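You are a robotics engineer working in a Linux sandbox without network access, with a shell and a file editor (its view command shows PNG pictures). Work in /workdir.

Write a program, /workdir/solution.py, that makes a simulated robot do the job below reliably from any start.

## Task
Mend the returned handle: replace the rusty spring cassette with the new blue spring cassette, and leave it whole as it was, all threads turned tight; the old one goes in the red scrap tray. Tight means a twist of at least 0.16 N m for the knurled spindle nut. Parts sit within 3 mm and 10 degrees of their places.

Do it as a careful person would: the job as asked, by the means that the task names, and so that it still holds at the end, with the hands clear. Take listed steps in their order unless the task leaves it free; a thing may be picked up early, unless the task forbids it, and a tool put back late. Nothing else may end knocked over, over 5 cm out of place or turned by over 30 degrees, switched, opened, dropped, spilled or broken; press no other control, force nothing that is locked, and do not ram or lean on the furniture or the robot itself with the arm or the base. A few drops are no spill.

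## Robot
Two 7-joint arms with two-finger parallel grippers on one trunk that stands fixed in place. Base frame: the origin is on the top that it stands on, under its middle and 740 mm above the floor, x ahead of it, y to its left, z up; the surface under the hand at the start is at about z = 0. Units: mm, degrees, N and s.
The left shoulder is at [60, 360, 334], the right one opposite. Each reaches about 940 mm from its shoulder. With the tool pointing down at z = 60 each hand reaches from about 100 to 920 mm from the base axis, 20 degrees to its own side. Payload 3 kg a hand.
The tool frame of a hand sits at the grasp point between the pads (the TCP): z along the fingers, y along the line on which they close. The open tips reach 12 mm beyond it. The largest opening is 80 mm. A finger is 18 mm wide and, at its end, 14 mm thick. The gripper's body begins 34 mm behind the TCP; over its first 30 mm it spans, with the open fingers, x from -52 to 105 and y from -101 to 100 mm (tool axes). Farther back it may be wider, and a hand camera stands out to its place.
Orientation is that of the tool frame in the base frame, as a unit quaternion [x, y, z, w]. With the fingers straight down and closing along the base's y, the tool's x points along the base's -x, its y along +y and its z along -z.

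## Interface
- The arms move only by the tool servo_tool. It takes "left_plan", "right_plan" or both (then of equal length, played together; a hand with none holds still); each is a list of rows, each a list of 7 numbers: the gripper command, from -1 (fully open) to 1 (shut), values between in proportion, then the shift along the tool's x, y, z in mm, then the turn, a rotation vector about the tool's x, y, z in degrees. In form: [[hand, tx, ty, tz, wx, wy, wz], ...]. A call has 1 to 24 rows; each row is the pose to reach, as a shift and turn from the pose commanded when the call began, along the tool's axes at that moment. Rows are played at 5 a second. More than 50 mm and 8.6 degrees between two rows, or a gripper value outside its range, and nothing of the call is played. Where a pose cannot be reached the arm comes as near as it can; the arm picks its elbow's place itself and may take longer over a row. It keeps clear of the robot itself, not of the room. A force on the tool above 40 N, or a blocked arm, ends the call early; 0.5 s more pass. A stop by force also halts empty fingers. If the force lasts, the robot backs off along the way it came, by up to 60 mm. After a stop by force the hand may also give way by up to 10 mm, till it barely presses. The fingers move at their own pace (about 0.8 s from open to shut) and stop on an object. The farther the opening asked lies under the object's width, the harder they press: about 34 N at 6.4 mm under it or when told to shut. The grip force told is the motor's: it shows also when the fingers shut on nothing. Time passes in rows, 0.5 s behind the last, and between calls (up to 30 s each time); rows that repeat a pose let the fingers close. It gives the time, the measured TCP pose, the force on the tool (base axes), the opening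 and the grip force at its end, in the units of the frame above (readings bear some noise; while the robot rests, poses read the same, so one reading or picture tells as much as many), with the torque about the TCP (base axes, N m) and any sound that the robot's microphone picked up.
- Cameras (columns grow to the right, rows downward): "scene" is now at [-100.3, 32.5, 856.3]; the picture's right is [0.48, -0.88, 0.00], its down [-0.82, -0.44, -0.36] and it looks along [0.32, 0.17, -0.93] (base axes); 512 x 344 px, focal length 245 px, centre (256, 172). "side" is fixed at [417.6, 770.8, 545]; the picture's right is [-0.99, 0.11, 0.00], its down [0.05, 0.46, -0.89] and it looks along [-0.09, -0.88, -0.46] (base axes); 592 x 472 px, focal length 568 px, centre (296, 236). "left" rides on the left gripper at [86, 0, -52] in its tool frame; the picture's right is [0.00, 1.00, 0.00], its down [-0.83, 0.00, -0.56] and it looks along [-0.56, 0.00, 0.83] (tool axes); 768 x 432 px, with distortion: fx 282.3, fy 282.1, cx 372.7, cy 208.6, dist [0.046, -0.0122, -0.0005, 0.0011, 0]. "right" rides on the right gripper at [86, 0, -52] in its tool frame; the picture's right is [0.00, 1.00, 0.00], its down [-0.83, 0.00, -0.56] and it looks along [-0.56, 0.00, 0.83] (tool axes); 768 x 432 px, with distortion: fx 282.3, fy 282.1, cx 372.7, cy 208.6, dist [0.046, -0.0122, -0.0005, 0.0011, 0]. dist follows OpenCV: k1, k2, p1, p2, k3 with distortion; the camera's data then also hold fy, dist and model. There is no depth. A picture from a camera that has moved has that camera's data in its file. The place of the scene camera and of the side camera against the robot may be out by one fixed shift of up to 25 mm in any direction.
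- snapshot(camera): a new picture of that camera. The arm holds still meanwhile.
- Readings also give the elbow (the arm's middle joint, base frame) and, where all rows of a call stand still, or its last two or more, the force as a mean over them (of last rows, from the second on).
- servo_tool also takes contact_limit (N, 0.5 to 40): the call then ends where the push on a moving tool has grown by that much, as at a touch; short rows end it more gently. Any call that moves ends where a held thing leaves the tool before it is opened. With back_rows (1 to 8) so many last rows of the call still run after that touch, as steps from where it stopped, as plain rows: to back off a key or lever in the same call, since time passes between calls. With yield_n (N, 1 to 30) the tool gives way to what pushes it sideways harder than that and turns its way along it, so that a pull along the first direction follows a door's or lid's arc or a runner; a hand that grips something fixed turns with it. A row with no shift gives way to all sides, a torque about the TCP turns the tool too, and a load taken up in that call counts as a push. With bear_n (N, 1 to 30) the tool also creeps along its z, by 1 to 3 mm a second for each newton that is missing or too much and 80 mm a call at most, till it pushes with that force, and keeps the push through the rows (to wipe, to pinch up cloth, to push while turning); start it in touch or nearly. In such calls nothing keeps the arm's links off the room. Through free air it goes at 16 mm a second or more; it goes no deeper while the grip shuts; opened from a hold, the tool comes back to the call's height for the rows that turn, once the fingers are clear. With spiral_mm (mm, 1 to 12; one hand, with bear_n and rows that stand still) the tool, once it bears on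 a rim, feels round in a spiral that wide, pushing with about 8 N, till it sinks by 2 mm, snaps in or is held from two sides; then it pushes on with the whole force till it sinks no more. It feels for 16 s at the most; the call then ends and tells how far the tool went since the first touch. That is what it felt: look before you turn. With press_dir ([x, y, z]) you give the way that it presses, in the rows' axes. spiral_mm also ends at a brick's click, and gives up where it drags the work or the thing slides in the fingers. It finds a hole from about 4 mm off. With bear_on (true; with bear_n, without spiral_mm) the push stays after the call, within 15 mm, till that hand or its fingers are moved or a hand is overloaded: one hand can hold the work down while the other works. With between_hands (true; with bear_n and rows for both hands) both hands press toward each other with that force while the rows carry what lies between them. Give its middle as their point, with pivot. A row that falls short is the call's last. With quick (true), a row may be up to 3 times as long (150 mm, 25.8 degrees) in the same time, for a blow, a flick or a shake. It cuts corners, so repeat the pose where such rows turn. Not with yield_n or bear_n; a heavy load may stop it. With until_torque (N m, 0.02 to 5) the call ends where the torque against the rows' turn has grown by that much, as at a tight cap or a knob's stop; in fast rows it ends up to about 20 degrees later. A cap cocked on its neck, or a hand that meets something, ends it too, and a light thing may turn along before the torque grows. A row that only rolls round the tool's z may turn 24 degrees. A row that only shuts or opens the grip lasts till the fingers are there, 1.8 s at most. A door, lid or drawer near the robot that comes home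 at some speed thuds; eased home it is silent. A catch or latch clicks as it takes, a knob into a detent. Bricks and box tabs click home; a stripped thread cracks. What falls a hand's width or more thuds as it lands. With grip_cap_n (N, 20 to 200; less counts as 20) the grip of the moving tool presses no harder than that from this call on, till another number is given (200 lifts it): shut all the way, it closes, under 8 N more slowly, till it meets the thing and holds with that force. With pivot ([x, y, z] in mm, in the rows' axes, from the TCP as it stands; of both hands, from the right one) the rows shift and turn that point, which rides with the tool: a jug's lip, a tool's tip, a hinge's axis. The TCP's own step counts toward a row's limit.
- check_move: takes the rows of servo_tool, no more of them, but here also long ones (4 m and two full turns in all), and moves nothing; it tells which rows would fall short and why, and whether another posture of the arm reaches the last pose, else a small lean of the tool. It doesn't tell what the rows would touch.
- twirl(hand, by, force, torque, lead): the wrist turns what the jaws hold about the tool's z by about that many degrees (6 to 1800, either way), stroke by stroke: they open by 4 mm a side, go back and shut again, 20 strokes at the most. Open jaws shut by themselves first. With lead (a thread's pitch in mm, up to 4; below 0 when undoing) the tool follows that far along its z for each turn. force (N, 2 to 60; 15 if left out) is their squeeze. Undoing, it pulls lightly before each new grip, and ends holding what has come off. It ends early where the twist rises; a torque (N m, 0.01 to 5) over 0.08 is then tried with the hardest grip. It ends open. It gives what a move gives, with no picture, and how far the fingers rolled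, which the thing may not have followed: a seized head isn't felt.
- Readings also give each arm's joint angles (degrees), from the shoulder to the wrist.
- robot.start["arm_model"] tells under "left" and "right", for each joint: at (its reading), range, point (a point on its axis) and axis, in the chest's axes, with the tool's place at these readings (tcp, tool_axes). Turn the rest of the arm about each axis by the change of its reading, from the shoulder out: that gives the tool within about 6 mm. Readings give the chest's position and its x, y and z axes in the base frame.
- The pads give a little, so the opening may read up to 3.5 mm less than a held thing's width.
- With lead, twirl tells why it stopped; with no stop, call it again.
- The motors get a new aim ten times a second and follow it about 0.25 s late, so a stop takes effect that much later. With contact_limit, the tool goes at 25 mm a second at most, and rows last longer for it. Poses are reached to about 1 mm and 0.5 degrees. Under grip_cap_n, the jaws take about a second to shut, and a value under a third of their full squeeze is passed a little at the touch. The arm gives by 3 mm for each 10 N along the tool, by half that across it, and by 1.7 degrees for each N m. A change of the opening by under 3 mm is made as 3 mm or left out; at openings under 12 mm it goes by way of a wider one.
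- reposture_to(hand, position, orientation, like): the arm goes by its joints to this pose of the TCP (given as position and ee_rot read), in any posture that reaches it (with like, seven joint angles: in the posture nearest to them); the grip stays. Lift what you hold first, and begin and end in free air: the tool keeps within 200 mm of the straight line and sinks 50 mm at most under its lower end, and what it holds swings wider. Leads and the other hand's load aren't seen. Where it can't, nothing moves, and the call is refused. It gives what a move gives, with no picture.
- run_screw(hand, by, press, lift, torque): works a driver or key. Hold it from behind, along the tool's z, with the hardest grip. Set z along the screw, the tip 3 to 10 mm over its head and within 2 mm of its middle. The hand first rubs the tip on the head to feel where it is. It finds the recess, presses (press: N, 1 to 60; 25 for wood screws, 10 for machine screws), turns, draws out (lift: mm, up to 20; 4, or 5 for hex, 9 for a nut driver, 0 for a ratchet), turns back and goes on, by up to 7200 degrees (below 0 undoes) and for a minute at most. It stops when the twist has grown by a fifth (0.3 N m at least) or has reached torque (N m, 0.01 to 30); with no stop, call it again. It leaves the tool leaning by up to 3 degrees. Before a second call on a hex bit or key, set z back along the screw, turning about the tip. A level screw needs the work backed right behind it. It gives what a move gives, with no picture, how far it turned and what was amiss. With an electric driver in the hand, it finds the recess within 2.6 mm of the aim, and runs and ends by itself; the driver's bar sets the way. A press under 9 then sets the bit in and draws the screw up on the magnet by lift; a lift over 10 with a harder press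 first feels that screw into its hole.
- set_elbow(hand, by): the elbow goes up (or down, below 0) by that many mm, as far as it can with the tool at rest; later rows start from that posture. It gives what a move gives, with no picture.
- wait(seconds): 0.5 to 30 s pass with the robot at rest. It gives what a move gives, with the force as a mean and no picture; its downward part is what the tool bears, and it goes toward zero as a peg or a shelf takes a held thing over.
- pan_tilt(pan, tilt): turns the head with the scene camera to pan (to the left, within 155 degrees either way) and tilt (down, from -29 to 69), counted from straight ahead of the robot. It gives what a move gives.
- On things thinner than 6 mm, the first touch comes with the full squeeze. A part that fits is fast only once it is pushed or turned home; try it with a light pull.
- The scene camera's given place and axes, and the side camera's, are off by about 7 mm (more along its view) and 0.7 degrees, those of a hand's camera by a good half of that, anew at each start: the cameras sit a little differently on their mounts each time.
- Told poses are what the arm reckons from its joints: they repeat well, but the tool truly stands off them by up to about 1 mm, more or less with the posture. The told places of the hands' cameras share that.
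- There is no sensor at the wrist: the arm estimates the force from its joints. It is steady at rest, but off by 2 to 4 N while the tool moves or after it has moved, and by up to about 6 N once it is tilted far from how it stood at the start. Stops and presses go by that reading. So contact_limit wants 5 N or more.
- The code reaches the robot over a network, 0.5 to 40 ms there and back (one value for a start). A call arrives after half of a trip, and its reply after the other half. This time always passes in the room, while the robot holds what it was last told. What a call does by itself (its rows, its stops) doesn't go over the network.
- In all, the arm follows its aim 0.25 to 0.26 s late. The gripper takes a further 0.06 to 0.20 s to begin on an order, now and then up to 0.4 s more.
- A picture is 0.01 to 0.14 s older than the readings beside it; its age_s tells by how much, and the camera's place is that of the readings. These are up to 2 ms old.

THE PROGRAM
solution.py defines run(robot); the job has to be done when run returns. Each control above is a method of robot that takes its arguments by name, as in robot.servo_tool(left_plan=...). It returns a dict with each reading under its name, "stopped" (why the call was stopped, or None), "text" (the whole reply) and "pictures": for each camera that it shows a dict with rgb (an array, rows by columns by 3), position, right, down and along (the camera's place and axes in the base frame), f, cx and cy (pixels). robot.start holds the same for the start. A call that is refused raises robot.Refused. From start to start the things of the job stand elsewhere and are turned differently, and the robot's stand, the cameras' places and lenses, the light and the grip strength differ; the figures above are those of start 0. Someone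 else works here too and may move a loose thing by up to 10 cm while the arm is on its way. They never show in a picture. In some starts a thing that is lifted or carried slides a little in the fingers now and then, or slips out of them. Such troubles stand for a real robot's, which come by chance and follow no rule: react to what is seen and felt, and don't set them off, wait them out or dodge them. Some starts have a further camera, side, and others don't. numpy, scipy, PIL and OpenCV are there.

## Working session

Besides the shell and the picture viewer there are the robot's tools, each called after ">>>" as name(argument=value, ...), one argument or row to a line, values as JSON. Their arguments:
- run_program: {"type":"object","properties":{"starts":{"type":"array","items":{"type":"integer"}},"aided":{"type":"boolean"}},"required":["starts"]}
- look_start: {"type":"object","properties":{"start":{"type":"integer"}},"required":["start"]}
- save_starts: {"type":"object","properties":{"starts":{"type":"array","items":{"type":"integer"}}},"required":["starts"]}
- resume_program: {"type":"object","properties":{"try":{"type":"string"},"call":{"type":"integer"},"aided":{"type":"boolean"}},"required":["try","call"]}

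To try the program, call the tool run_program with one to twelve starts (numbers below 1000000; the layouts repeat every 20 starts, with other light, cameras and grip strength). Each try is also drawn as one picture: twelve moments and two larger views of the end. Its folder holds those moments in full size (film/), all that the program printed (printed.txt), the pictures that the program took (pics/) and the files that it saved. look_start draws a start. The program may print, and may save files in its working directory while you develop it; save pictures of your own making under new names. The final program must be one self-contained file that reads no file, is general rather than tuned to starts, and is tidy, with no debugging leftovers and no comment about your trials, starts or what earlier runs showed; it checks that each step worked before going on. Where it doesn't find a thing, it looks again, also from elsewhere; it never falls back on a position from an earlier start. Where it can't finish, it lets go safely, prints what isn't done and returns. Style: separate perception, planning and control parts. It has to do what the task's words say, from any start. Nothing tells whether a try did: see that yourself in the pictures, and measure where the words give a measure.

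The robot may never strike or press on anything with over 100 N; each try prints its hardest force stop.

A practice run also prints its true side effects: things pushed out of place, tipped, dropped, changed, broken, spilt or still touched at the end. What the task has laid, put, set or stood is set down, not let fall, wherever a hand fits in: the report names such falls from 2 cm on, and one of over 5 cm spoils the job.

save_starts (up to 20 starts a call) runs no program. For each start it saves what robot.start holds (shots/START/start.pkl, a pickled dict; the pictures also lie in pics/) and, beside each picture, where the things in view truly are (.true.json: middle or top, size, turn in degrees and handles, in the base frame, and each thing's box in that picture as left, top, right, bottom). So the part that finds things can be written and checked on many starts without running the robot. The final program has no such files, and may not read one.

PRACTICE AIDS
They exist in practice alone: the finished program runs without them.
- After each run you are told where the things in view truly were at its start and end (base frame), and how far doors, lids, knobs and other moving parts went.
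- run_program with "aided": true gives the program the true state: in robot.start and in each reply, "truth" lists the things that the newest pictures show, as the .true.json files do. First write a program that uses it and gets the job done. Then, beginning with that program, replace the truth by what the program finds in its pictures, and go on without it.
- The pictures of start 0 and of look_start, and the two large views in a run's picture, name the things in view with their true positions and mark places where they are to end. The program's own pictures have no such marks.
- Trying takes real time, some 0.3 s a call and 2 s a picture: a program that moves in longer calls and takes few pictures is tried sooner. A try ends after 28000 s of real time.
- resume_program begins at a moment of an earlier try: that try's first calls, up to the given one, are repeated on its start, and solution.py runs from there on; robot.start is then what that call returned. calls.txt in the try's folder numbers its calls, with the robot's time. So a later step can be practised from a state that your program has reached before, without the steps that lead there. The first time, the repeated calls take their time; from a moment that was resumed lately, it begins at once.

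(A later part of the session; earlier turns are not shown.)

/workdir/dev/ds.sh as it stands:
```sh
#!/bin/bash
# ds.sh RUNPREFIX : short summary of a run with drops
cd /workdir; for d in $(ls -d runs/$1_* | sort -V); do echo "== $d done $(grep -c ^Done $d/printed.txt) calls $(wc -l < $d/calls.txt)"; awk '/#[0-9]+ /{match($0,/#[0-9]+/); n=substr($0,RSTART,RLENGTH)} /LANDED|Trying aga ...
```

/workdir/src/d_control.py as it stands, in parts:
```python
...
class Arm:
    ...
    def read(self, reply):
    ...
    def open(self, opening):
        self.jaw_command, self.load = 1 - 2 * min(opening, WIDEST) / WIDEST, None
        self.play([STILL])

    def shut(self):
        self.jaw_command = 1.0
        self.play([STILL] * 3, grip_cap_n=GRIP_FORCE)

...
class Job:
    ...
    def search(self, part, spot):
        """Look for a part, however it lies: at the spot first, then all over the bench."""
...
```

```bash
cd /workdir; dev/ds.sh 033 14
```

```text
== runs/033_start0 done 7 calls 990
 #39 The cup: it has slipped out of the fingers.
 #221 nut 0 49 86 t0 found 0 50 80 0
 #406 cam found 3 -50 80 0
 #442 rusty 92 148 7 t0 found 89 149 1 0
 #510 blue -98 -89 7 t0 found -100 -90 0 0
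 #522 The blue: it has slipped out of the fingers.
 #589 blue 38 -137 17 t0 found 40 -137 9 0
 #620 The blue: the hand fell short of its place.
 #832 cam 2 -42 86 t6 found 3 -47 80 0
 #872 nut -7 75 86 t180 found 0 0 102 0
 #878 The nut: the jaws did not close on it.
 #886 The nut: it is not seen where it should be.
 #893 The nut: it is not seen where it should be.
 #904 The nut: the jaws did not close on it.
== runs/033_start3 done 3 calls 384
 #50 cup found -30 -200 0 0
 #153 nut 0 0 114 t0 found 0 0 102 0
 #205 cam -1 -37 92 t25 found -1 -39 87 24
 #214 The cam: it has slipped out of the fingers.
 #380 Stopped: the cam is not to be seen 
== runs/033_start7 done 3 calls 306
 #101 cup -73 -135 26 t165 found -74 -135 6 0
 #168 nut 2 55 86 t180 found 1 54 80 0
 #300 cam found 82 -41 0 0
 #300 Stopped: no arm can carry the cam to its place 
== runs/033_start10 done 3 calls 392
 #47 cup 0 0 101 t0 found 0 0 80 0
 #99 nut 79 -199 13 t90 found 74 -199 13 90
 #160 The nut: the hand fell short of its place.
 #162 The nut: it has slipped out of the fingers.
 #388 cam found 12 -35 85 23
 #388 Stopped: no arm can carry the cam to its place 
== runs/033_start14 done 2 calls 373
 #40 cup 131 213 20 t0 found 130 213 0 0
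 #369 nut found 205 -618 5 0
 #369 Stopped: no arm can carry the nut to its place 
== runs/033_start17 done 4 calls 462
 #136 cup -86 -99 20 t0 found -87 -98 0 0
 #196 nut 2 19 108 t0 found 1 17 103 26
 #419 cam found 1 -53 80 0
 #456 rusty found 125 -59 0 0
 #456 Stopped: no arm can carry the rusty to its place 
```

```bash
cd /workdir; f() { grep -v "^\.\.\.\." runs/$1/printed.txt | awk -v a=$2 -v b=$3 '/#[0-9]+ /{match($0,/#[0-9]+/); n=substr($0,RSTART+1,RLENGTH-1)+0} n>=a && n<=b' | grep -Ev "${4:-zzzz}" | cut -c1-${5:-175}; }; declare -f f > dev/f.sh; echo 'f "$@"' >> dev/f.sh; chmod +x dev/f.sh; dev/f.sh 033_start3 205 216; dev/f.sh 033_start3 217 380 "repos|servo|look|UNCH|spindle stop" | head -24; echo; dev/f.sh 033_start14 95 370 "repos|servo|look|UNCH|spindle spi" 150 | head -12;  dev/f.sh 033_start14 360 370 "repos|servo|look|UNCH|spindle spi" 150
```

```text
   #205 look left {'stop': ([299.0, -107.0, 92.0], -91.0, 25)}
  INSPECT stop cam 3 0.92 (299 -111 91) t24 b-66 | 0.91 (299 -111 91) t27 b-80 TRUE [299.0, -107.0, 92.0] y-91.0 t25
LANDED stop cam (array([ -1., -37.,  92.]), 'tilt', 25) found (array([ -1., -39.,  87.]), 24)
  leg stop cam ('left', '(299.7 -112.0 96.8 y113.5 t10.0)', 'aside 0', 'righting, to tilt 1', 'cost 3.4') 1.8s
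   #206 573s l repos  (305.1 -123.9 170.0 y113.7 t10.0) q[59,17,5,120,-2,53,-181] f[2,-1,1] op46.4/0  dq 5
   #207 574s l servo1  (305.0 -123.8 170.4 y113.8 t10.0) f[2,-1,1] op62.4/0  
   #208 575s l servo2  (302.0 -118.6 136.4 y113.8 t10.0) f[2,-2,1] op62.4/0  
   #209 578s l servo9 contac=10 (299.8 -111.9 96.5 y113.8 t10.0) f[1,-2,1] op62.4/0  
   #210 580s l servo3 grip_c=40 (299.8 -111.9 96.5 y113.4 t10.0) f[1,-2,1] op26.0/44  
   #211 582s l servo8  (299.9 -111.6 142.8 y113.4 t10.0) f[1,-1,1] op26.0/44  
   #212 584s l repos  (298.9 -111.4 399.7 y113.4 t10.1) q[57,1,7,106,-1,84,-183] f[2,-1,0] op26.0/44  dq 3
   #213 588s l repos  (298.0 -246.3 253.1 y-139.2 t11.9) q[67,28,0,89,6,74,-74] f[1,-2,1] op26.0/44  dq 4
   #214 590s l repos  (267.8 -315.0 81.2 y-43.8 t13.2) q[69,52,3,74,5,65,25] f[2,-1,0] op0.0/34 heard: thud | stopped the held thing left the tool dq 12
The stop cam: it has slipped out of the fingers. Trying again.
   #215 592s l servo1  (267.8 -315.7 81.4 y-43.8 t13.1) f[2,-1,2] op46.0/0  
   #216 593s l repos  (309.7 -315.2 199.2 y0.2 t33.8) q[57,51,8,62,24,84,57] f[1,-1,2] op46.0/0  dq 0
  fallen stop cam 5 0.22 (300 -3 85) t0 b0 | 0.06 (293 -6 93) t90 b22 
  fallen stop cam 2 0.71 (265 -315 8) t14 b163 | 0.71 (265 -315 8) t15 b148 | 0.67 (265 -315 14) t24 b122 
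  INSPECT stop cam 3 0.65 (266 -315 5) t0 b0 | 0.64 (266 -315 5) t0 b0 TRUE [268.0, -318.0, 5.0] y116.0 t0
  fallen stop cam 1 0.88 (267 -314 9) t19 b5 | 0.87 (266 -314 6) t6 b48 | 0.70 (276 -318 14) t78 b177 TRUE [268.0, -318.0, 5.0] y116.0 t0
  INSPECT stop cam 3 0.67 (266 -315 8) t18 b135 | 0.42 (270 -312 14) t74 b63 TRUE [268.0, -318.0, 5.0] y116.0 t0
  fallen stop cam 1 1.00 (251 -699 13) t55 b-86 | 0.80 (270 -317 5) t0 b0 | 0.62 (274 -710 13) t90 b164 TRUE [268.0, -318.0, 5.0] y116.0 t0
  INSPECT stop cam 3  TRUE [268.0, -318.0, 5.0] y116.0 t0
  INSPECT stop cam 3  TRUE [268.0, -318.0, 5.0] y116.0 t0
  fallen stop cam 1 0.61 (257 -307 13) t51 b-48 | 0.60 (257 -307 13) t50 b-44 | 0.54 (280 -21 94) t63 b-19 TRUE [268.0, -318.0, 5.0] y116.0 t0
  INSPECT stop cam 3 0.49 (266 -314 8) t16 b32 | 0.47 (266 -314 8) t16 b26 TRUE [268.0, -318.0, 5.0] y116.0 t0
  fallen stop cam 1 0.89 (304 -2 94) t63 b88 | 0.88 (304 -2 94) t62 b94 | 0.62 (304 -31 94) t69 b95 TRUE [268.0, -318.0, 5.0] y116.0 t0
  INSPECT stop cam 3 0.47 (300 5 93) t90 b100 | 0.47 (300 5 93) t90 b-79 
  INSPECT stop cam 3  TRUE [268.0, -318.0, 5.0] y116.0 t0
  fallen stop cam 1 0.94 (336 1 22) t52 b6 | 0.58 (287 -2 94) t65 b-56 | 0.55 (291 7 91) t34 b-5 
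  INSPECT stop cam 3 0.18 (317 -10 93) t90 b43 
  fallen stop cam 1 0.58 (303 7 94) t71 b-56 
  fallen stop cam 1 0.94 (349 -44 22) t51 b-82 | 0.86 (350 -50 21) t90 b104 | 0.79 (290 8 91) t29 b-33 
  INSPECT stop cam 3  TRUE [268.0, -318.0, 5.0] y116.0 t0
  INSPECT stop cam 3 0.38 (299 4 93) t90 b91 
  fallen stop cam 1  
  fallen stop cam 1 1.00 (250 696 14) t72 b-179 | 0.72 (116 685 13) t49 b106 | 0.60 (249 721 13) t90 b11 
  INSPECT stop cam 3  
  INSPECT stop cam 3  
  INSPECT stop cam 3  

  INSPECT spindle n 3 0.44 (197 67 21) t90 b89 | 0.44 (197 91 21) t90 b93 TRUE [455.0, 131.0, 13.0] y25.0 t90
  fallen spindle n 2 0.48 (207 98 23) t78 b90 | 0.45 (208 54 21) t90 b93 | 0.39 (263 46 123) t46 b-175 TRUE [455.0, 131.0, 13.0] y25.0 t90
  INSPECT spindle n 3 0.41 (197 87 21) t90 b-88 | 0.40 (197 88 21) t90 b-91 TRUE [455.0, 131.0, 13.0] y25.0 t90
  INSPECT spindle n 3 0.43 (198 56 21) t90 b94 | 0.43 (198 55 21) t90 b94 TRUE [455.0, 131.0, 13.0] y25.0 t90
  INSPECT spindle n 3 0.44 (254 33 126) t11 b-95 | 0.38 (251 36 119) t14 b-53 TRUE [455.0, 131.0, 13.0] y25.0 t90
  fallen spindle n 1 0.59 (273 57 90) t16 b-8 | 0.57 (245 43 106) t39 b22 | 0.52 (247 13 124) t40 b29 TRUE [455.0, 131.0, 13.0] y25.0 t90
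  INSPECT spindle n 3 0.33 (270 55 95) t17 b-59 | 0.32 (271 55 93) t17 b-55 TRUE [455.0, 131.0, 13.0] y25.0 t90
  INSPECT spindle n 3 0.30 (234 26 99) t0 b0 | 0.30 (234 26 99) t0 b0 TRUE [455.0, 131.0, 13.0] y25.0 t90
  INSPECT spindle n 3 0.28 (227 30 93) t90 b90 | 0.26 (263 21 99) t0 b0 TRUE [455.0, 131.0, 13.0] y25.0 t90
  fallen spindle n 1 0.61 (317 14 8) t10 b69 | 0.60 (-102 -45 11) t28 b10 | 0.59 (-90 -45 13) t43 b3 TRUE [455.0, 131.0, 13.0] y25.0 t90
  INSPECT spindle n 3 0.23 (301 -3 21) t90 b92 | 0.23 (300 4 21) t90 b92 TRUE [455.0, 131.0, 13.0] y25.0 t90
  INSPECT spindle n 2 0.39 (-124 -51 14) t56 b-168 | 0.37 (-124 -55 15) t61 b-154 
  INSPECT spindle n 3 0.53 (455 -588 11) t13 b157 | 0.52 (457 -588 10) t13 b158 
LANDED spindle nut [] found (array([ 205., -618.,    5.]), 0)
  leg spindle n None 8.0s
Stopped: no arm can carry the spindle nut to its place. Not done: take off the nut; take off the stop cam; put the rusty cassette in the scrap tray; f
```

```bash
cd /workdir; cat > dev/slips.py <<'E'
import re,glob,sys
rows=[]
for f in sorted(x for a in sys.argv[1:] for x in glob.glob('/workdir/runs/%s*/printed.txt'%a)):
    L=open(f).read().split('\n'); hx=None; part=None; shut=None; prev=None
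    for i,l in enumerate(L):
        m=re.search(r'calibrate .*-> \((\S+) (\S+)',l)
        if m and hx is None: hx=(float(m[1]),float(m[2]))
        m=re.search(r"^  leg (.{4})",l)
        if m: part=m[1]
        m=re.search(r'#(\d+) (\d+)s [lr] (\S+) .*?\((\S+) (\S+) (\S+) y',l)
        if not m: continue
        p=[float(m[k]) for k in (4,5,6)]
        if 'grip_c' in l: shut=(int(m[1]),int(m[2]),p)
        if 'left the tool' in l and hx:
            t=next((re.search(r'TRUE \[(\S+), (\S+), (\S+)\] y\S+ t(\d+)',x) for x in L[i:i+70] if 'TRUE [' in x and part in x),None)
            print(f.split('/')[-2][:3]+'_'+f.split('/')[-2][9:],'#'+m[1],part,m[3][:6],'+%dc %ds'%(int(m[1])-shut[0],int(m[2])-shut[1]),'(%d %d %d)>(%d %d %d)'%(prev[0]-hx[0],prev[1]-hx[1],prev[2],p[0]-hx[0],p[1]-hx[1],p[2]),t and 'L(%d %d %d) t%s'%(float(t[1])-hx[0],float(t[2])-hx[1],float(t[3]),t[4]))
        prev=p
E
python dev/slips.py 01 02 03; for r in 01 02 03; do cat runs/$r*/printed.txt | grep -c grip_c; done
```

```text
015_3 #34 dust repos +5c 8s (0 0 183)>(120 230 149) None
016_3 #72 stop repos +3c 2s (0 0 139)>(0 -58 139) L(1 -58 85) t0
016_3 #120 blue servo1 +5c 5s (-159 -90 60)>(-159 -90 36) L(-163 -87 7) t0
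016_4 #82 rust repos +3c 4s (0 0 140)>(102 162 149) L(104 150 7) t0
016_4 #110 rust repos +3c 2s (103 151 60)>(103 151 60) L(112 179 7) t0
024_0 #213 spin servo8 +1c 2s (0 53 93)>(0 53 131) L(0 55 86) t0
024_10 #83 rust repos +2c 3s (0 -4 142)>(80 112 151) L(83 123 7) t0
024_10 #218 stop servo8 +1c 1s (0 -57 93)>(0 -58 121) L(0 -54 85) t0
024_5 #31 dust repos +3c 7s (0 0 153)>(-144 78 149) L(-77 136 25) t167
026_11 #84 stop servo6 +1c 1s (-1 0 106)>(-1 0 138) L(-1 -49 86) t5
026_13 #149 rust servo8 +1c 2s (0 -2 98)>(0 -2 116) L(0 -2 87) t0
026_3 #133 rust servo8 +1c 2s (0 -2 98)>(0 -2 121) L(0 -1 87) t0
026_8 #35 dust servo5 +2c 4s (0 0 124)>(0 0 149) L(0 0 101) t0
026_8 #108 stop servo5 +2c 3s (0 0 139)>(0 -7 139) L(0 4 98) t0
030_5 #84 spin repos +3c 7s (13 -47 150)>(-129 1 149) None
031_10 #90 spin repos +2c 6s (16 48 137)>(106 -129 58) None
031_8 #66 spin servo8 +1c 2s (0 53 92)>(0 53 132) None
032_6 #50 spin servo3 +1c 2s (0 0 125)>(-1 0 138) L(0 0 114) t0
033_0 #39 dust servo5 +2c 4s (0 0 123)>(0 0 153) L(0 0 101) t0
033_0 #522 blue servo2 +1c 1s (-113 -102 17)>(-125 -92 60) L(-119 -90 7) t0
033_10 #162 spin repos +10c 13s (-8 -248 200)>(73 -249 200) L(107 -257 6) t0
033_3 #214 stop repos +4c 10s (-2 -176 253)>(-32 -244 81) L(-32 -247 5) t0
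93
262
150
```

```bash
cd /workdir; dev/f.sh 033_start0 611 621 "look" 230; echo; dev/f.sh 033_start10 150 162 "look" 230; dev/f.sh 033_start10 386 388 "look|repos"
```

```text
   #611 1176s r repos  (309.2 -661.0 388.3 y-49.6 t0.3) q[-50,-30,-1,140,0,70,0] f[1,0,-1] op57.5/0  dq 1
   #612 1178s r repos  (447.3 -412.1 388.3 y56.6 t0.3) q[-7,-30,0,140,0,70,-64] f[2,-2,0] op57.5/0  dq 0
   #613 1180s r repos  (380.0 -135.9 388.1 y162.6 t0.3) q[35,-30,0,140,0,70,-127] f[1,-2,-1] op57.5/0  dq 0
   #614 1182s r repos  (143.5 21.7 388.2 y-91.6 t0.3) q[78,-30,0,140,0,70,-191] f[2,-1,-1] op57.5/0  dq 0
   REFUSED reposture_to right [218. 239. 278.] [  62.   13.   15.  113.  -14.   49. -191.] it found no way there; nothing moved
   #615 1183s r servo3  (166.1 78.4 374.7 y-90.2 t4.6) f[-1,0,0] op57.5/0  
   #616 1184s r servo3  (185.9 134.6 351.7 y-88.2 t7.6) f[0,0,-1] op57.5/0  
   #617 1186s r servo3  (203.4 189.0 318.5 y-85.5 t9.3) f[0,0,0] op57.5/0  
   #618 1186s r servo3  (206.6 201.4 307.6 y-85.2 t9.2) f[0,0,0] op57.5/0 right hand out of reach, approached as far as the arm can: row 1 (row 1: the arm would meet the other arm; short by 6.0 mm and 0.0 degrees) 
   #619 1187s r servo2  (206.7 201.3 307.7 y-85.3 t9.3) f[0,0,0] op57.5/0 right hand out of reach, approached as far as the arm can: row 1 (row 1: the arm would meet the other arm; short by 25.0 mm and 1.0 degrees) 
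   #620 1188s r servo2  (206.6 201.3 307.7 y-85.3 t9.3) f[0,0,0] op57.5/0 right hand out of reach, approached as far as the arm can: row 1 (row 1: the arm would meet the other arm; short by 25.0 mm and 1.0 degrees) 
The blue spring cassette: the hand fell short of its place. Trying again.
   #621 1188s r servo1  (206.6 201.3 307.7 y-85.3 t9.3) f[0,0,0] op57.5/0  

   #150 478s l servo2  (242.8 -392.7 53.9 y-165.0 t20.1) f[1,0,2] op45.6/0  
   #151 480s l servo9 contac=10 (229.4 -396.4 16.6 y-165.0 t20.1) f[-1,-2,2] op45.6/0  
   #152 481s l servo3 grip_c=40 (229.3 -396.4 16.5 y-165.0 t20.1) f[-1,-2,3] op24.8/41  
   #153 482s l servo2  (243.9 -392.2 59.1 y-165.0 t20.2) f[-1,-2,0] op24.8/42  
   #154 485s l repos  (243.5 -392.2 198.6 y-165.0 t20.1) q[50,59,40,59,-15,71,-86] f[0,-1,1] op24.8/40  dq 0
   REFUSED reposture_to left [ 195. -224.  202.] [  59.   25.   20.  103.   -9.   66. -136.] it found no way there; nothing moved
   #155 486s l servo3  (210.5 -364.1 200.1 y178.9 t14.5) f[-2,-2,1] op24.8/41  
   #156 488s l servo2  (193.8 -324.9 199.7 y165.0 t11.3) f[0,0,2] op24.8/41  
   #157 489s l servo2  (190.9 -278.0 200.2 y152.5 t10.7) f[-1,0,1] op24.8/41  
   #158 490s l servo3  (191.5 -269.0 200.9 y150.8 t11.0) f[-2,-2,2] op24.8/40 left hand out of reach, approached as far as the arm can: row 1 (row 1: the arm would meet the other arm; short by 9.0 mm and 2.0 degrees) 
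   #159 490s l servo2  (191.3 -269.1 200.8 y150.9 t11.0) f[-2,-2,2] op24.8/41 left hand out of reach, approached as far as the arm can: row 1 (row 1: the arm would meet the other arm; short by 23.0 mm and 5.0 degrees) 
   #160 491s l servo2  (191.3 -269.1 200.8 y150.9 t11.0) f[-2,-2,2] op24.8/41 left hand out of reach, approached as far as the arm can: row 1 (row 1: the arm would meet the other arm; short by 23.0 mm and 5.0 degrees) 
The spindle nut: the hand fell short of its place. Trying again.
   #161 492s l servo1  (191.3 -269.1 200.8 y150.9 t11.0) f[-2,-2,1] op24.8/41  
   #162 494s l repos  (273.8 -269.5 200.3 y151.0 t11.3) q[21,71,81,82,-62,93,-108] f[0,0,1] op0.0/29 heard: thud | stopped the held thing left the tool dq 1
The spindle nut: it has slipped out of the fingers. Trying again.
  INSPECT stop cam 3  
LANDED stop cam [] found (array([ 12., -35.,  85.]), 23)
  leg stop cam None 0.2s
Stopped: no arm can carry the stop cam to its place. Not done: take off the stop cam; put the rusty cassette in the scrap tray; fit the blue cassette; fit the stop cam; fit th
```

```bash
cd /workdir; wc -l src/*.py; cat dev/mk.sh; cat src/a_head.py; ls
```

```text
  237 src/a_head.py
  396 src/b_perception.py
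  553 src/c_planning.py
  616 src/d_control.py
 1802 total
#!/bin/bash
# mk.sh [final | extra dev files]
cd /workdir
if [ "$1" = final ]; then cat src/*.py > solution.py; else cat src/*.py dev/hooks.py "$@" > solution.py; fi
python3 -m py_compile solution.py && python3 -m pyflakes solution.py 2>/dev/null | head; wc -l solution.py
"""Mend the returned handle: swap its rusty spring cassette for the new blue one.

The stack on the square spindle is, from below: spring cassette, stop cam, knurled nut, dust cup.
Units are mm, degrees, N and s. Poses are 4 x 4 matrices in the base frame unless named otherwise.
The file has four parts: what the things look like, perception, planning and control.
"""
import contextlib
import itertools
from dataclasses import dataclass

import cv2
import numpy as np
from scipy.ndimage import gaussian_filter1d
from scipy.optimize import least_squares
from scipy.spatial.transform import Rotation


class Trouble(Exception):
    """A step could not be done."""


class Mishap(Trouble):
    """Something went wrong that another try may put right."""


class Blocked(Mishap):
    """The arm did not get to where it was sent."""


# ======================================================================================
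# Poses
# ======================================================================================

def shift(x, y, z):
    pose = np.eye(4)
    pose[:3, 3] = x, y, z
    return pose


def turn(x, y, z):
    pose = np.eye(4)
    pose[:3, :3] = Rotation.from_rotvec([x, y, z], degrees=True).as_matrix()
    return pose


def frame(place, yaw=0.0):
    return shift(*place) @ turn(0, 0, yaw)


def tool_pose(place, yaw, lean=0.0):
    """Fingers down, the camera toward yaw + 180; a lean tips the fingers toward the camera's side."""
    return frame(place, yaw) @ turn(0, 180, 0) @ turn(0, lean, 0)


def raised(pose, height):
    return shift(0, 0, height) @ pose


def inverse(pose):
    return np.linalg.inv(pose)


def carry(pose, points):
    """Points (n, 3) moved by one pose or by a stack of them."""
    return points @ np.swapaxes(pose[..., :3, :3], -1, -2) + pose[..., None, :3, 3]


def heading(pose):
    return bearing(pose[:3, 0])


def tilt(pose):
    return float(np.degrees(np.arccos(min(1.0, abs(pose[2, 2])))))


def wrap(angle):
    return (angle + 180.0) % 360.0 - 180.0


def apart(a, b):
    """Level distance between two poses."""
    return float(np.linalg.norm(a[:2, 3] - b[:2, 3]))


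def unit(vectors):
    return vectors / (np.linalg.norm(vectors, axis=-1, keepdims=True) + 1e-9)


def bearing(vector):
    return float(np.degrees(np.arctan2(vector[1], vector[0])))


def rotation_vector(pose):
    return Rotation.from_matrix(pose[:3, :3]).as_rotvec(degrees=True)


def grid(half_x, half_y, step):
    x, y = np.meshgrid(np.arange(-half_x, half_x + 1e-6, step), np.arange(-half_y, half_y + 1e-6, step))
    return np.c_[x.ravel(), y.ravel(), np.zeros(x.size)]


# ======================================================================================
# The things
# ======================================================================================
# An outline is an array of edge points, one row each: place (3), level outward normal (2), the
# height of the wall under the edge, the colour channel, and whether the inside is higher (1) or
# lower (-1) in that channel, or either (0).

LIGHT, BLUE, YELLOW, RED, BROWN = range(5)


def ring(radius, z, channel, sign, count, wall=0.0, skip=0.0):
    angle = np.radians(np.linspace(skip, 360 - skip, count, endpoint=bool(skip)))
    c, s = np.cos(angle), np.sin(angle)
    return np.c_[radius * c, radius * s, np.full(count, z), c, s, np.tile([wall, channel, sign], (count, 1))]


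def side(start, end, z, channel, sign, count, wall=0.0):
    """A straight edge with the inside to its left."""
    start, along = np.array(start, float), np.subtract(end, start)
    points = start + np.linspace(0.15, 0.85, count)[:, None] * along
    normal = np.array([along[1], -along[0]]) / np.linalg.norm(along)
    return np.c_[points, np.tile([z, *normal, wall, channel, sign], (count, 1))]


def oblong(x0, x1, y0, y1, z, channel, sign, count, wall=0.0):
    corners = [(x0, y0), (x1, y0), (x1, y1), (x0, y1)]
    return np.vstack([side(corners[i], corners[(i + 1) % 4], z, channel, sign, count, wall) for i in range(4)])


def lug(root, reach, half, z, channel, sign):
    corners = [(root, -half), (reach, -half), (reach, half), (root, half)]
    return np.vstack([side(corners[i], corners[i + 1], z, channel, sign, 6, z) for i in range(3)])


def drum_edges(radius, height, channel, sign, bore):
    """The edges that a round part shows from any side, with x toward the camera: its contour, and those on its face."""
    flanks = [(0, s * radius, z, 0, s, 0, channel, sign) for s in (-1, 1) for z in np.linspace(0.15, 0.85, 5) * height]
    return (np.vstack([ring(radius, height, channel, sign, 24, wall=height), flanks]),
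            np.vstack([ring(radius, height, LIGHT, 0, 7, skip=110) * [-1, 1, 1, -1, 1, 1, 1, 1],
                       ring(bore, height, channel if sign else LIGHT, -1, 12 * (bore > 0))]))


@dataclass(frozen=True, eq=False)
class Part:
    """A loose round part. Its frame is under its middle, with x toward the lug, if it has one."""
    name: str
    radius: float
    height: float
    reach: float          # radius with the lug
    rise: float           # how far above its underside the finger tips take it
    rests: tuple          # heights at which its underside may rest on the spindle, its seat first
    lug_way: float        # its yaw in the handle
    rings: np.ndarray     # the edges that look the same however it is turned
    marks: np.ndarray     # the edges that show how it is turned
    body: tuple           # the edges that it shows however it has fallen
    tint: tuple           # the range of its hue (red is 0, yellow 90) and that of its saturation
    plain: float          # the score by which it is plainly known then
    telltale: tuple       # an edge that only one face has (radius, channel, sign), and whether that is the underside

    @property
    def seat(self):
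        return self.rests[0]

    @property
    def keyed(self):
        return len(self.marks) > 0

    @property
    def opening(self):
        """How wide the jaws open to go round it."""
        return 2 * self.radius + 20

    @property
    def outline(self):
        return np.vstack([self.rings, self.marks])

    @property
    def flip(self):
        """From its frame to the frame that it seems to have when it lies upside down, and back."""
        return shift(0, 0, self.height) @ turn(180, 0, 0)

    def middle(self, pose):
        return pose[:3, 3] + pose[:3, 2] * self.height / 2

    def middle_height(self, upness):
        """How high its middle is above level ground, where its axis has that upward part."""
        return self.radius * np.sqrt(np.maximum(0, 1 - upness ** 2)) + self.height / 2 * np.abs(upness)


def cassette(name, channel, tint, telltale):
    marks = np.vstack([lug(18.7, 24.0, 3.5, 12, channel, 1), oblong(-4.2, 4.2, -4.2, 4.2, 13, channel, -1, 4)])
    return Part(name, 18.7, 13, 24.3, 3.5, (80, SQUARE_TOP, STUD_TOP), -90,
                ring(18.7, 13, channel, 1, 48, wall=13, skip=18), marks,
                drum_edges(18.7, 13, channel, 1, 4.7), tint, 0.8, telltale)


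# The handle's frame is on the bench under the spindle, with y toward the yellow label.
HOLDER_FOOT = 8.0
PLATE_TOP = 80.0
SQUARE_TOP = 101.0
STUD_TOP = 110.0
LABEL = oblong(-12, 12, 40, 80, PLATE_TOP, YELLOW, 1, 10)
HOLDER = np.vstack([LABEL, side((-55, 150), (-55, -150), 8, LIGHT, -1, 16, wall=8),
                    side((-55, -150), (55, -150), 8, LIGHT, -1, 6, wall=8),
                    side((55, -150), (55, 150), 8, LIGHT, -1, 16, wall=8),
                    side((55, 150), (-55, 150), 8, LIGHT, -1, 6, wall=8)])
PLATE = np.vstack([LABEL] + [side((32 * s, y * s), (32 * s, (y + 60) * s), PLATE_TOP, LIGHT, 1, 8)
                             for s in (-1, 1) for y in (-92, 32)])
THREAD_PITCH = 1.0
THREAD_TURNS = 6.2

NO_MARKS = np.zeros((0, 8))
NEW = cassette("blue spring cassette", BLUE, (-140, -90, 0.12, 9), (16.0, BLUE, -1, False))
OLD = cassette("rusty spring cassette", BROWN, (9, 45, 0.14, 9), None)
CAM = Part("stop cam", 13.2, 9, 22.5, 1.8, (93, SQUARE_TOP, STUD_TOP), 90,
           ring(13.2, 8.6, YELLOW, 1, 36, wall=8.2, skip=30),
           np.vstack([lug(13.2, 22.0, 5.0, 7, YELLOW, 1), oblong(-4.25, 4.25, -4.25, 4.25, 9, YELLOW, -1, 5)]),
           drum_edges(13.2, 9, YELLOW, 1, 4.7), (45, 85, 0.2, 9), 0.85, None)
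NUT = Part("spindle nut", 12.8, 12, 13, 1.8, (102, 102 + THREAD_TURNS * THREAD_PITCH), 0,
           np.vstack([ring(12.8, 12, LIGHT, 0, 32, wall=12), ring(3.3, 12, LIGHT, -1, 20)]), NO_MARKS,
           drum_edges(12.8, 12, LIGHT, 0, 3.3), (-180, 180, 0, 0.3), 0.45, (9.2, LIGHT, 1, True))
CUP = Part("dust cup", 28, 40, 28, 16, (80,), 0,
           np.vstack([ring(28, 38, channel, 1, 48, wall=38) for channel in (YELLOW, LIGHT)]), NO_MARKS,
           drum_edges(28, 40, YELLOW, 1, 0), (35, 95, 0.04, 0.2), 0.5, (26.0, LIGHT, -1, True))

TRAY = oblong(-55, 55, -75, 75, 26, RED, 1, 10, wall=26)
TRAY_FLOOR = 4.0

# The leaflet's frame is under the middle of its front edge, with x away from the reader. Its print is
# given as patches (left, right, bottom, top, brightness) on the sloping board.
LEAFLET_SLOPE = turn(0, 30, 0)
LEAFLET_PRINT = [(195, -70, 280, 296, -1), (-62, -192, 48, 90, -1), (-55, -180, 126, 136, -1),
                 (80, 0, 72, 84, -1), (20, -35, 46, 64, -1), (180, 115, 192, 210, -1), (95, -195, 144, 154, -1),
                 (198, 130, 14, 32, -1), (-58, -195, 14, 32, 1), (-58, -195, 102, 118, 1), (95, -45, 14, 30, 1),
                 (95, -45, 118, 136, 1), (195, 108, 146, 172, 1), (95, -195, 226, 240, 1), (-85, -200, 280, 298, 1)]

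__pycache__
bak
dev
pics
runs
shots
solution.py
src
start0
v
```

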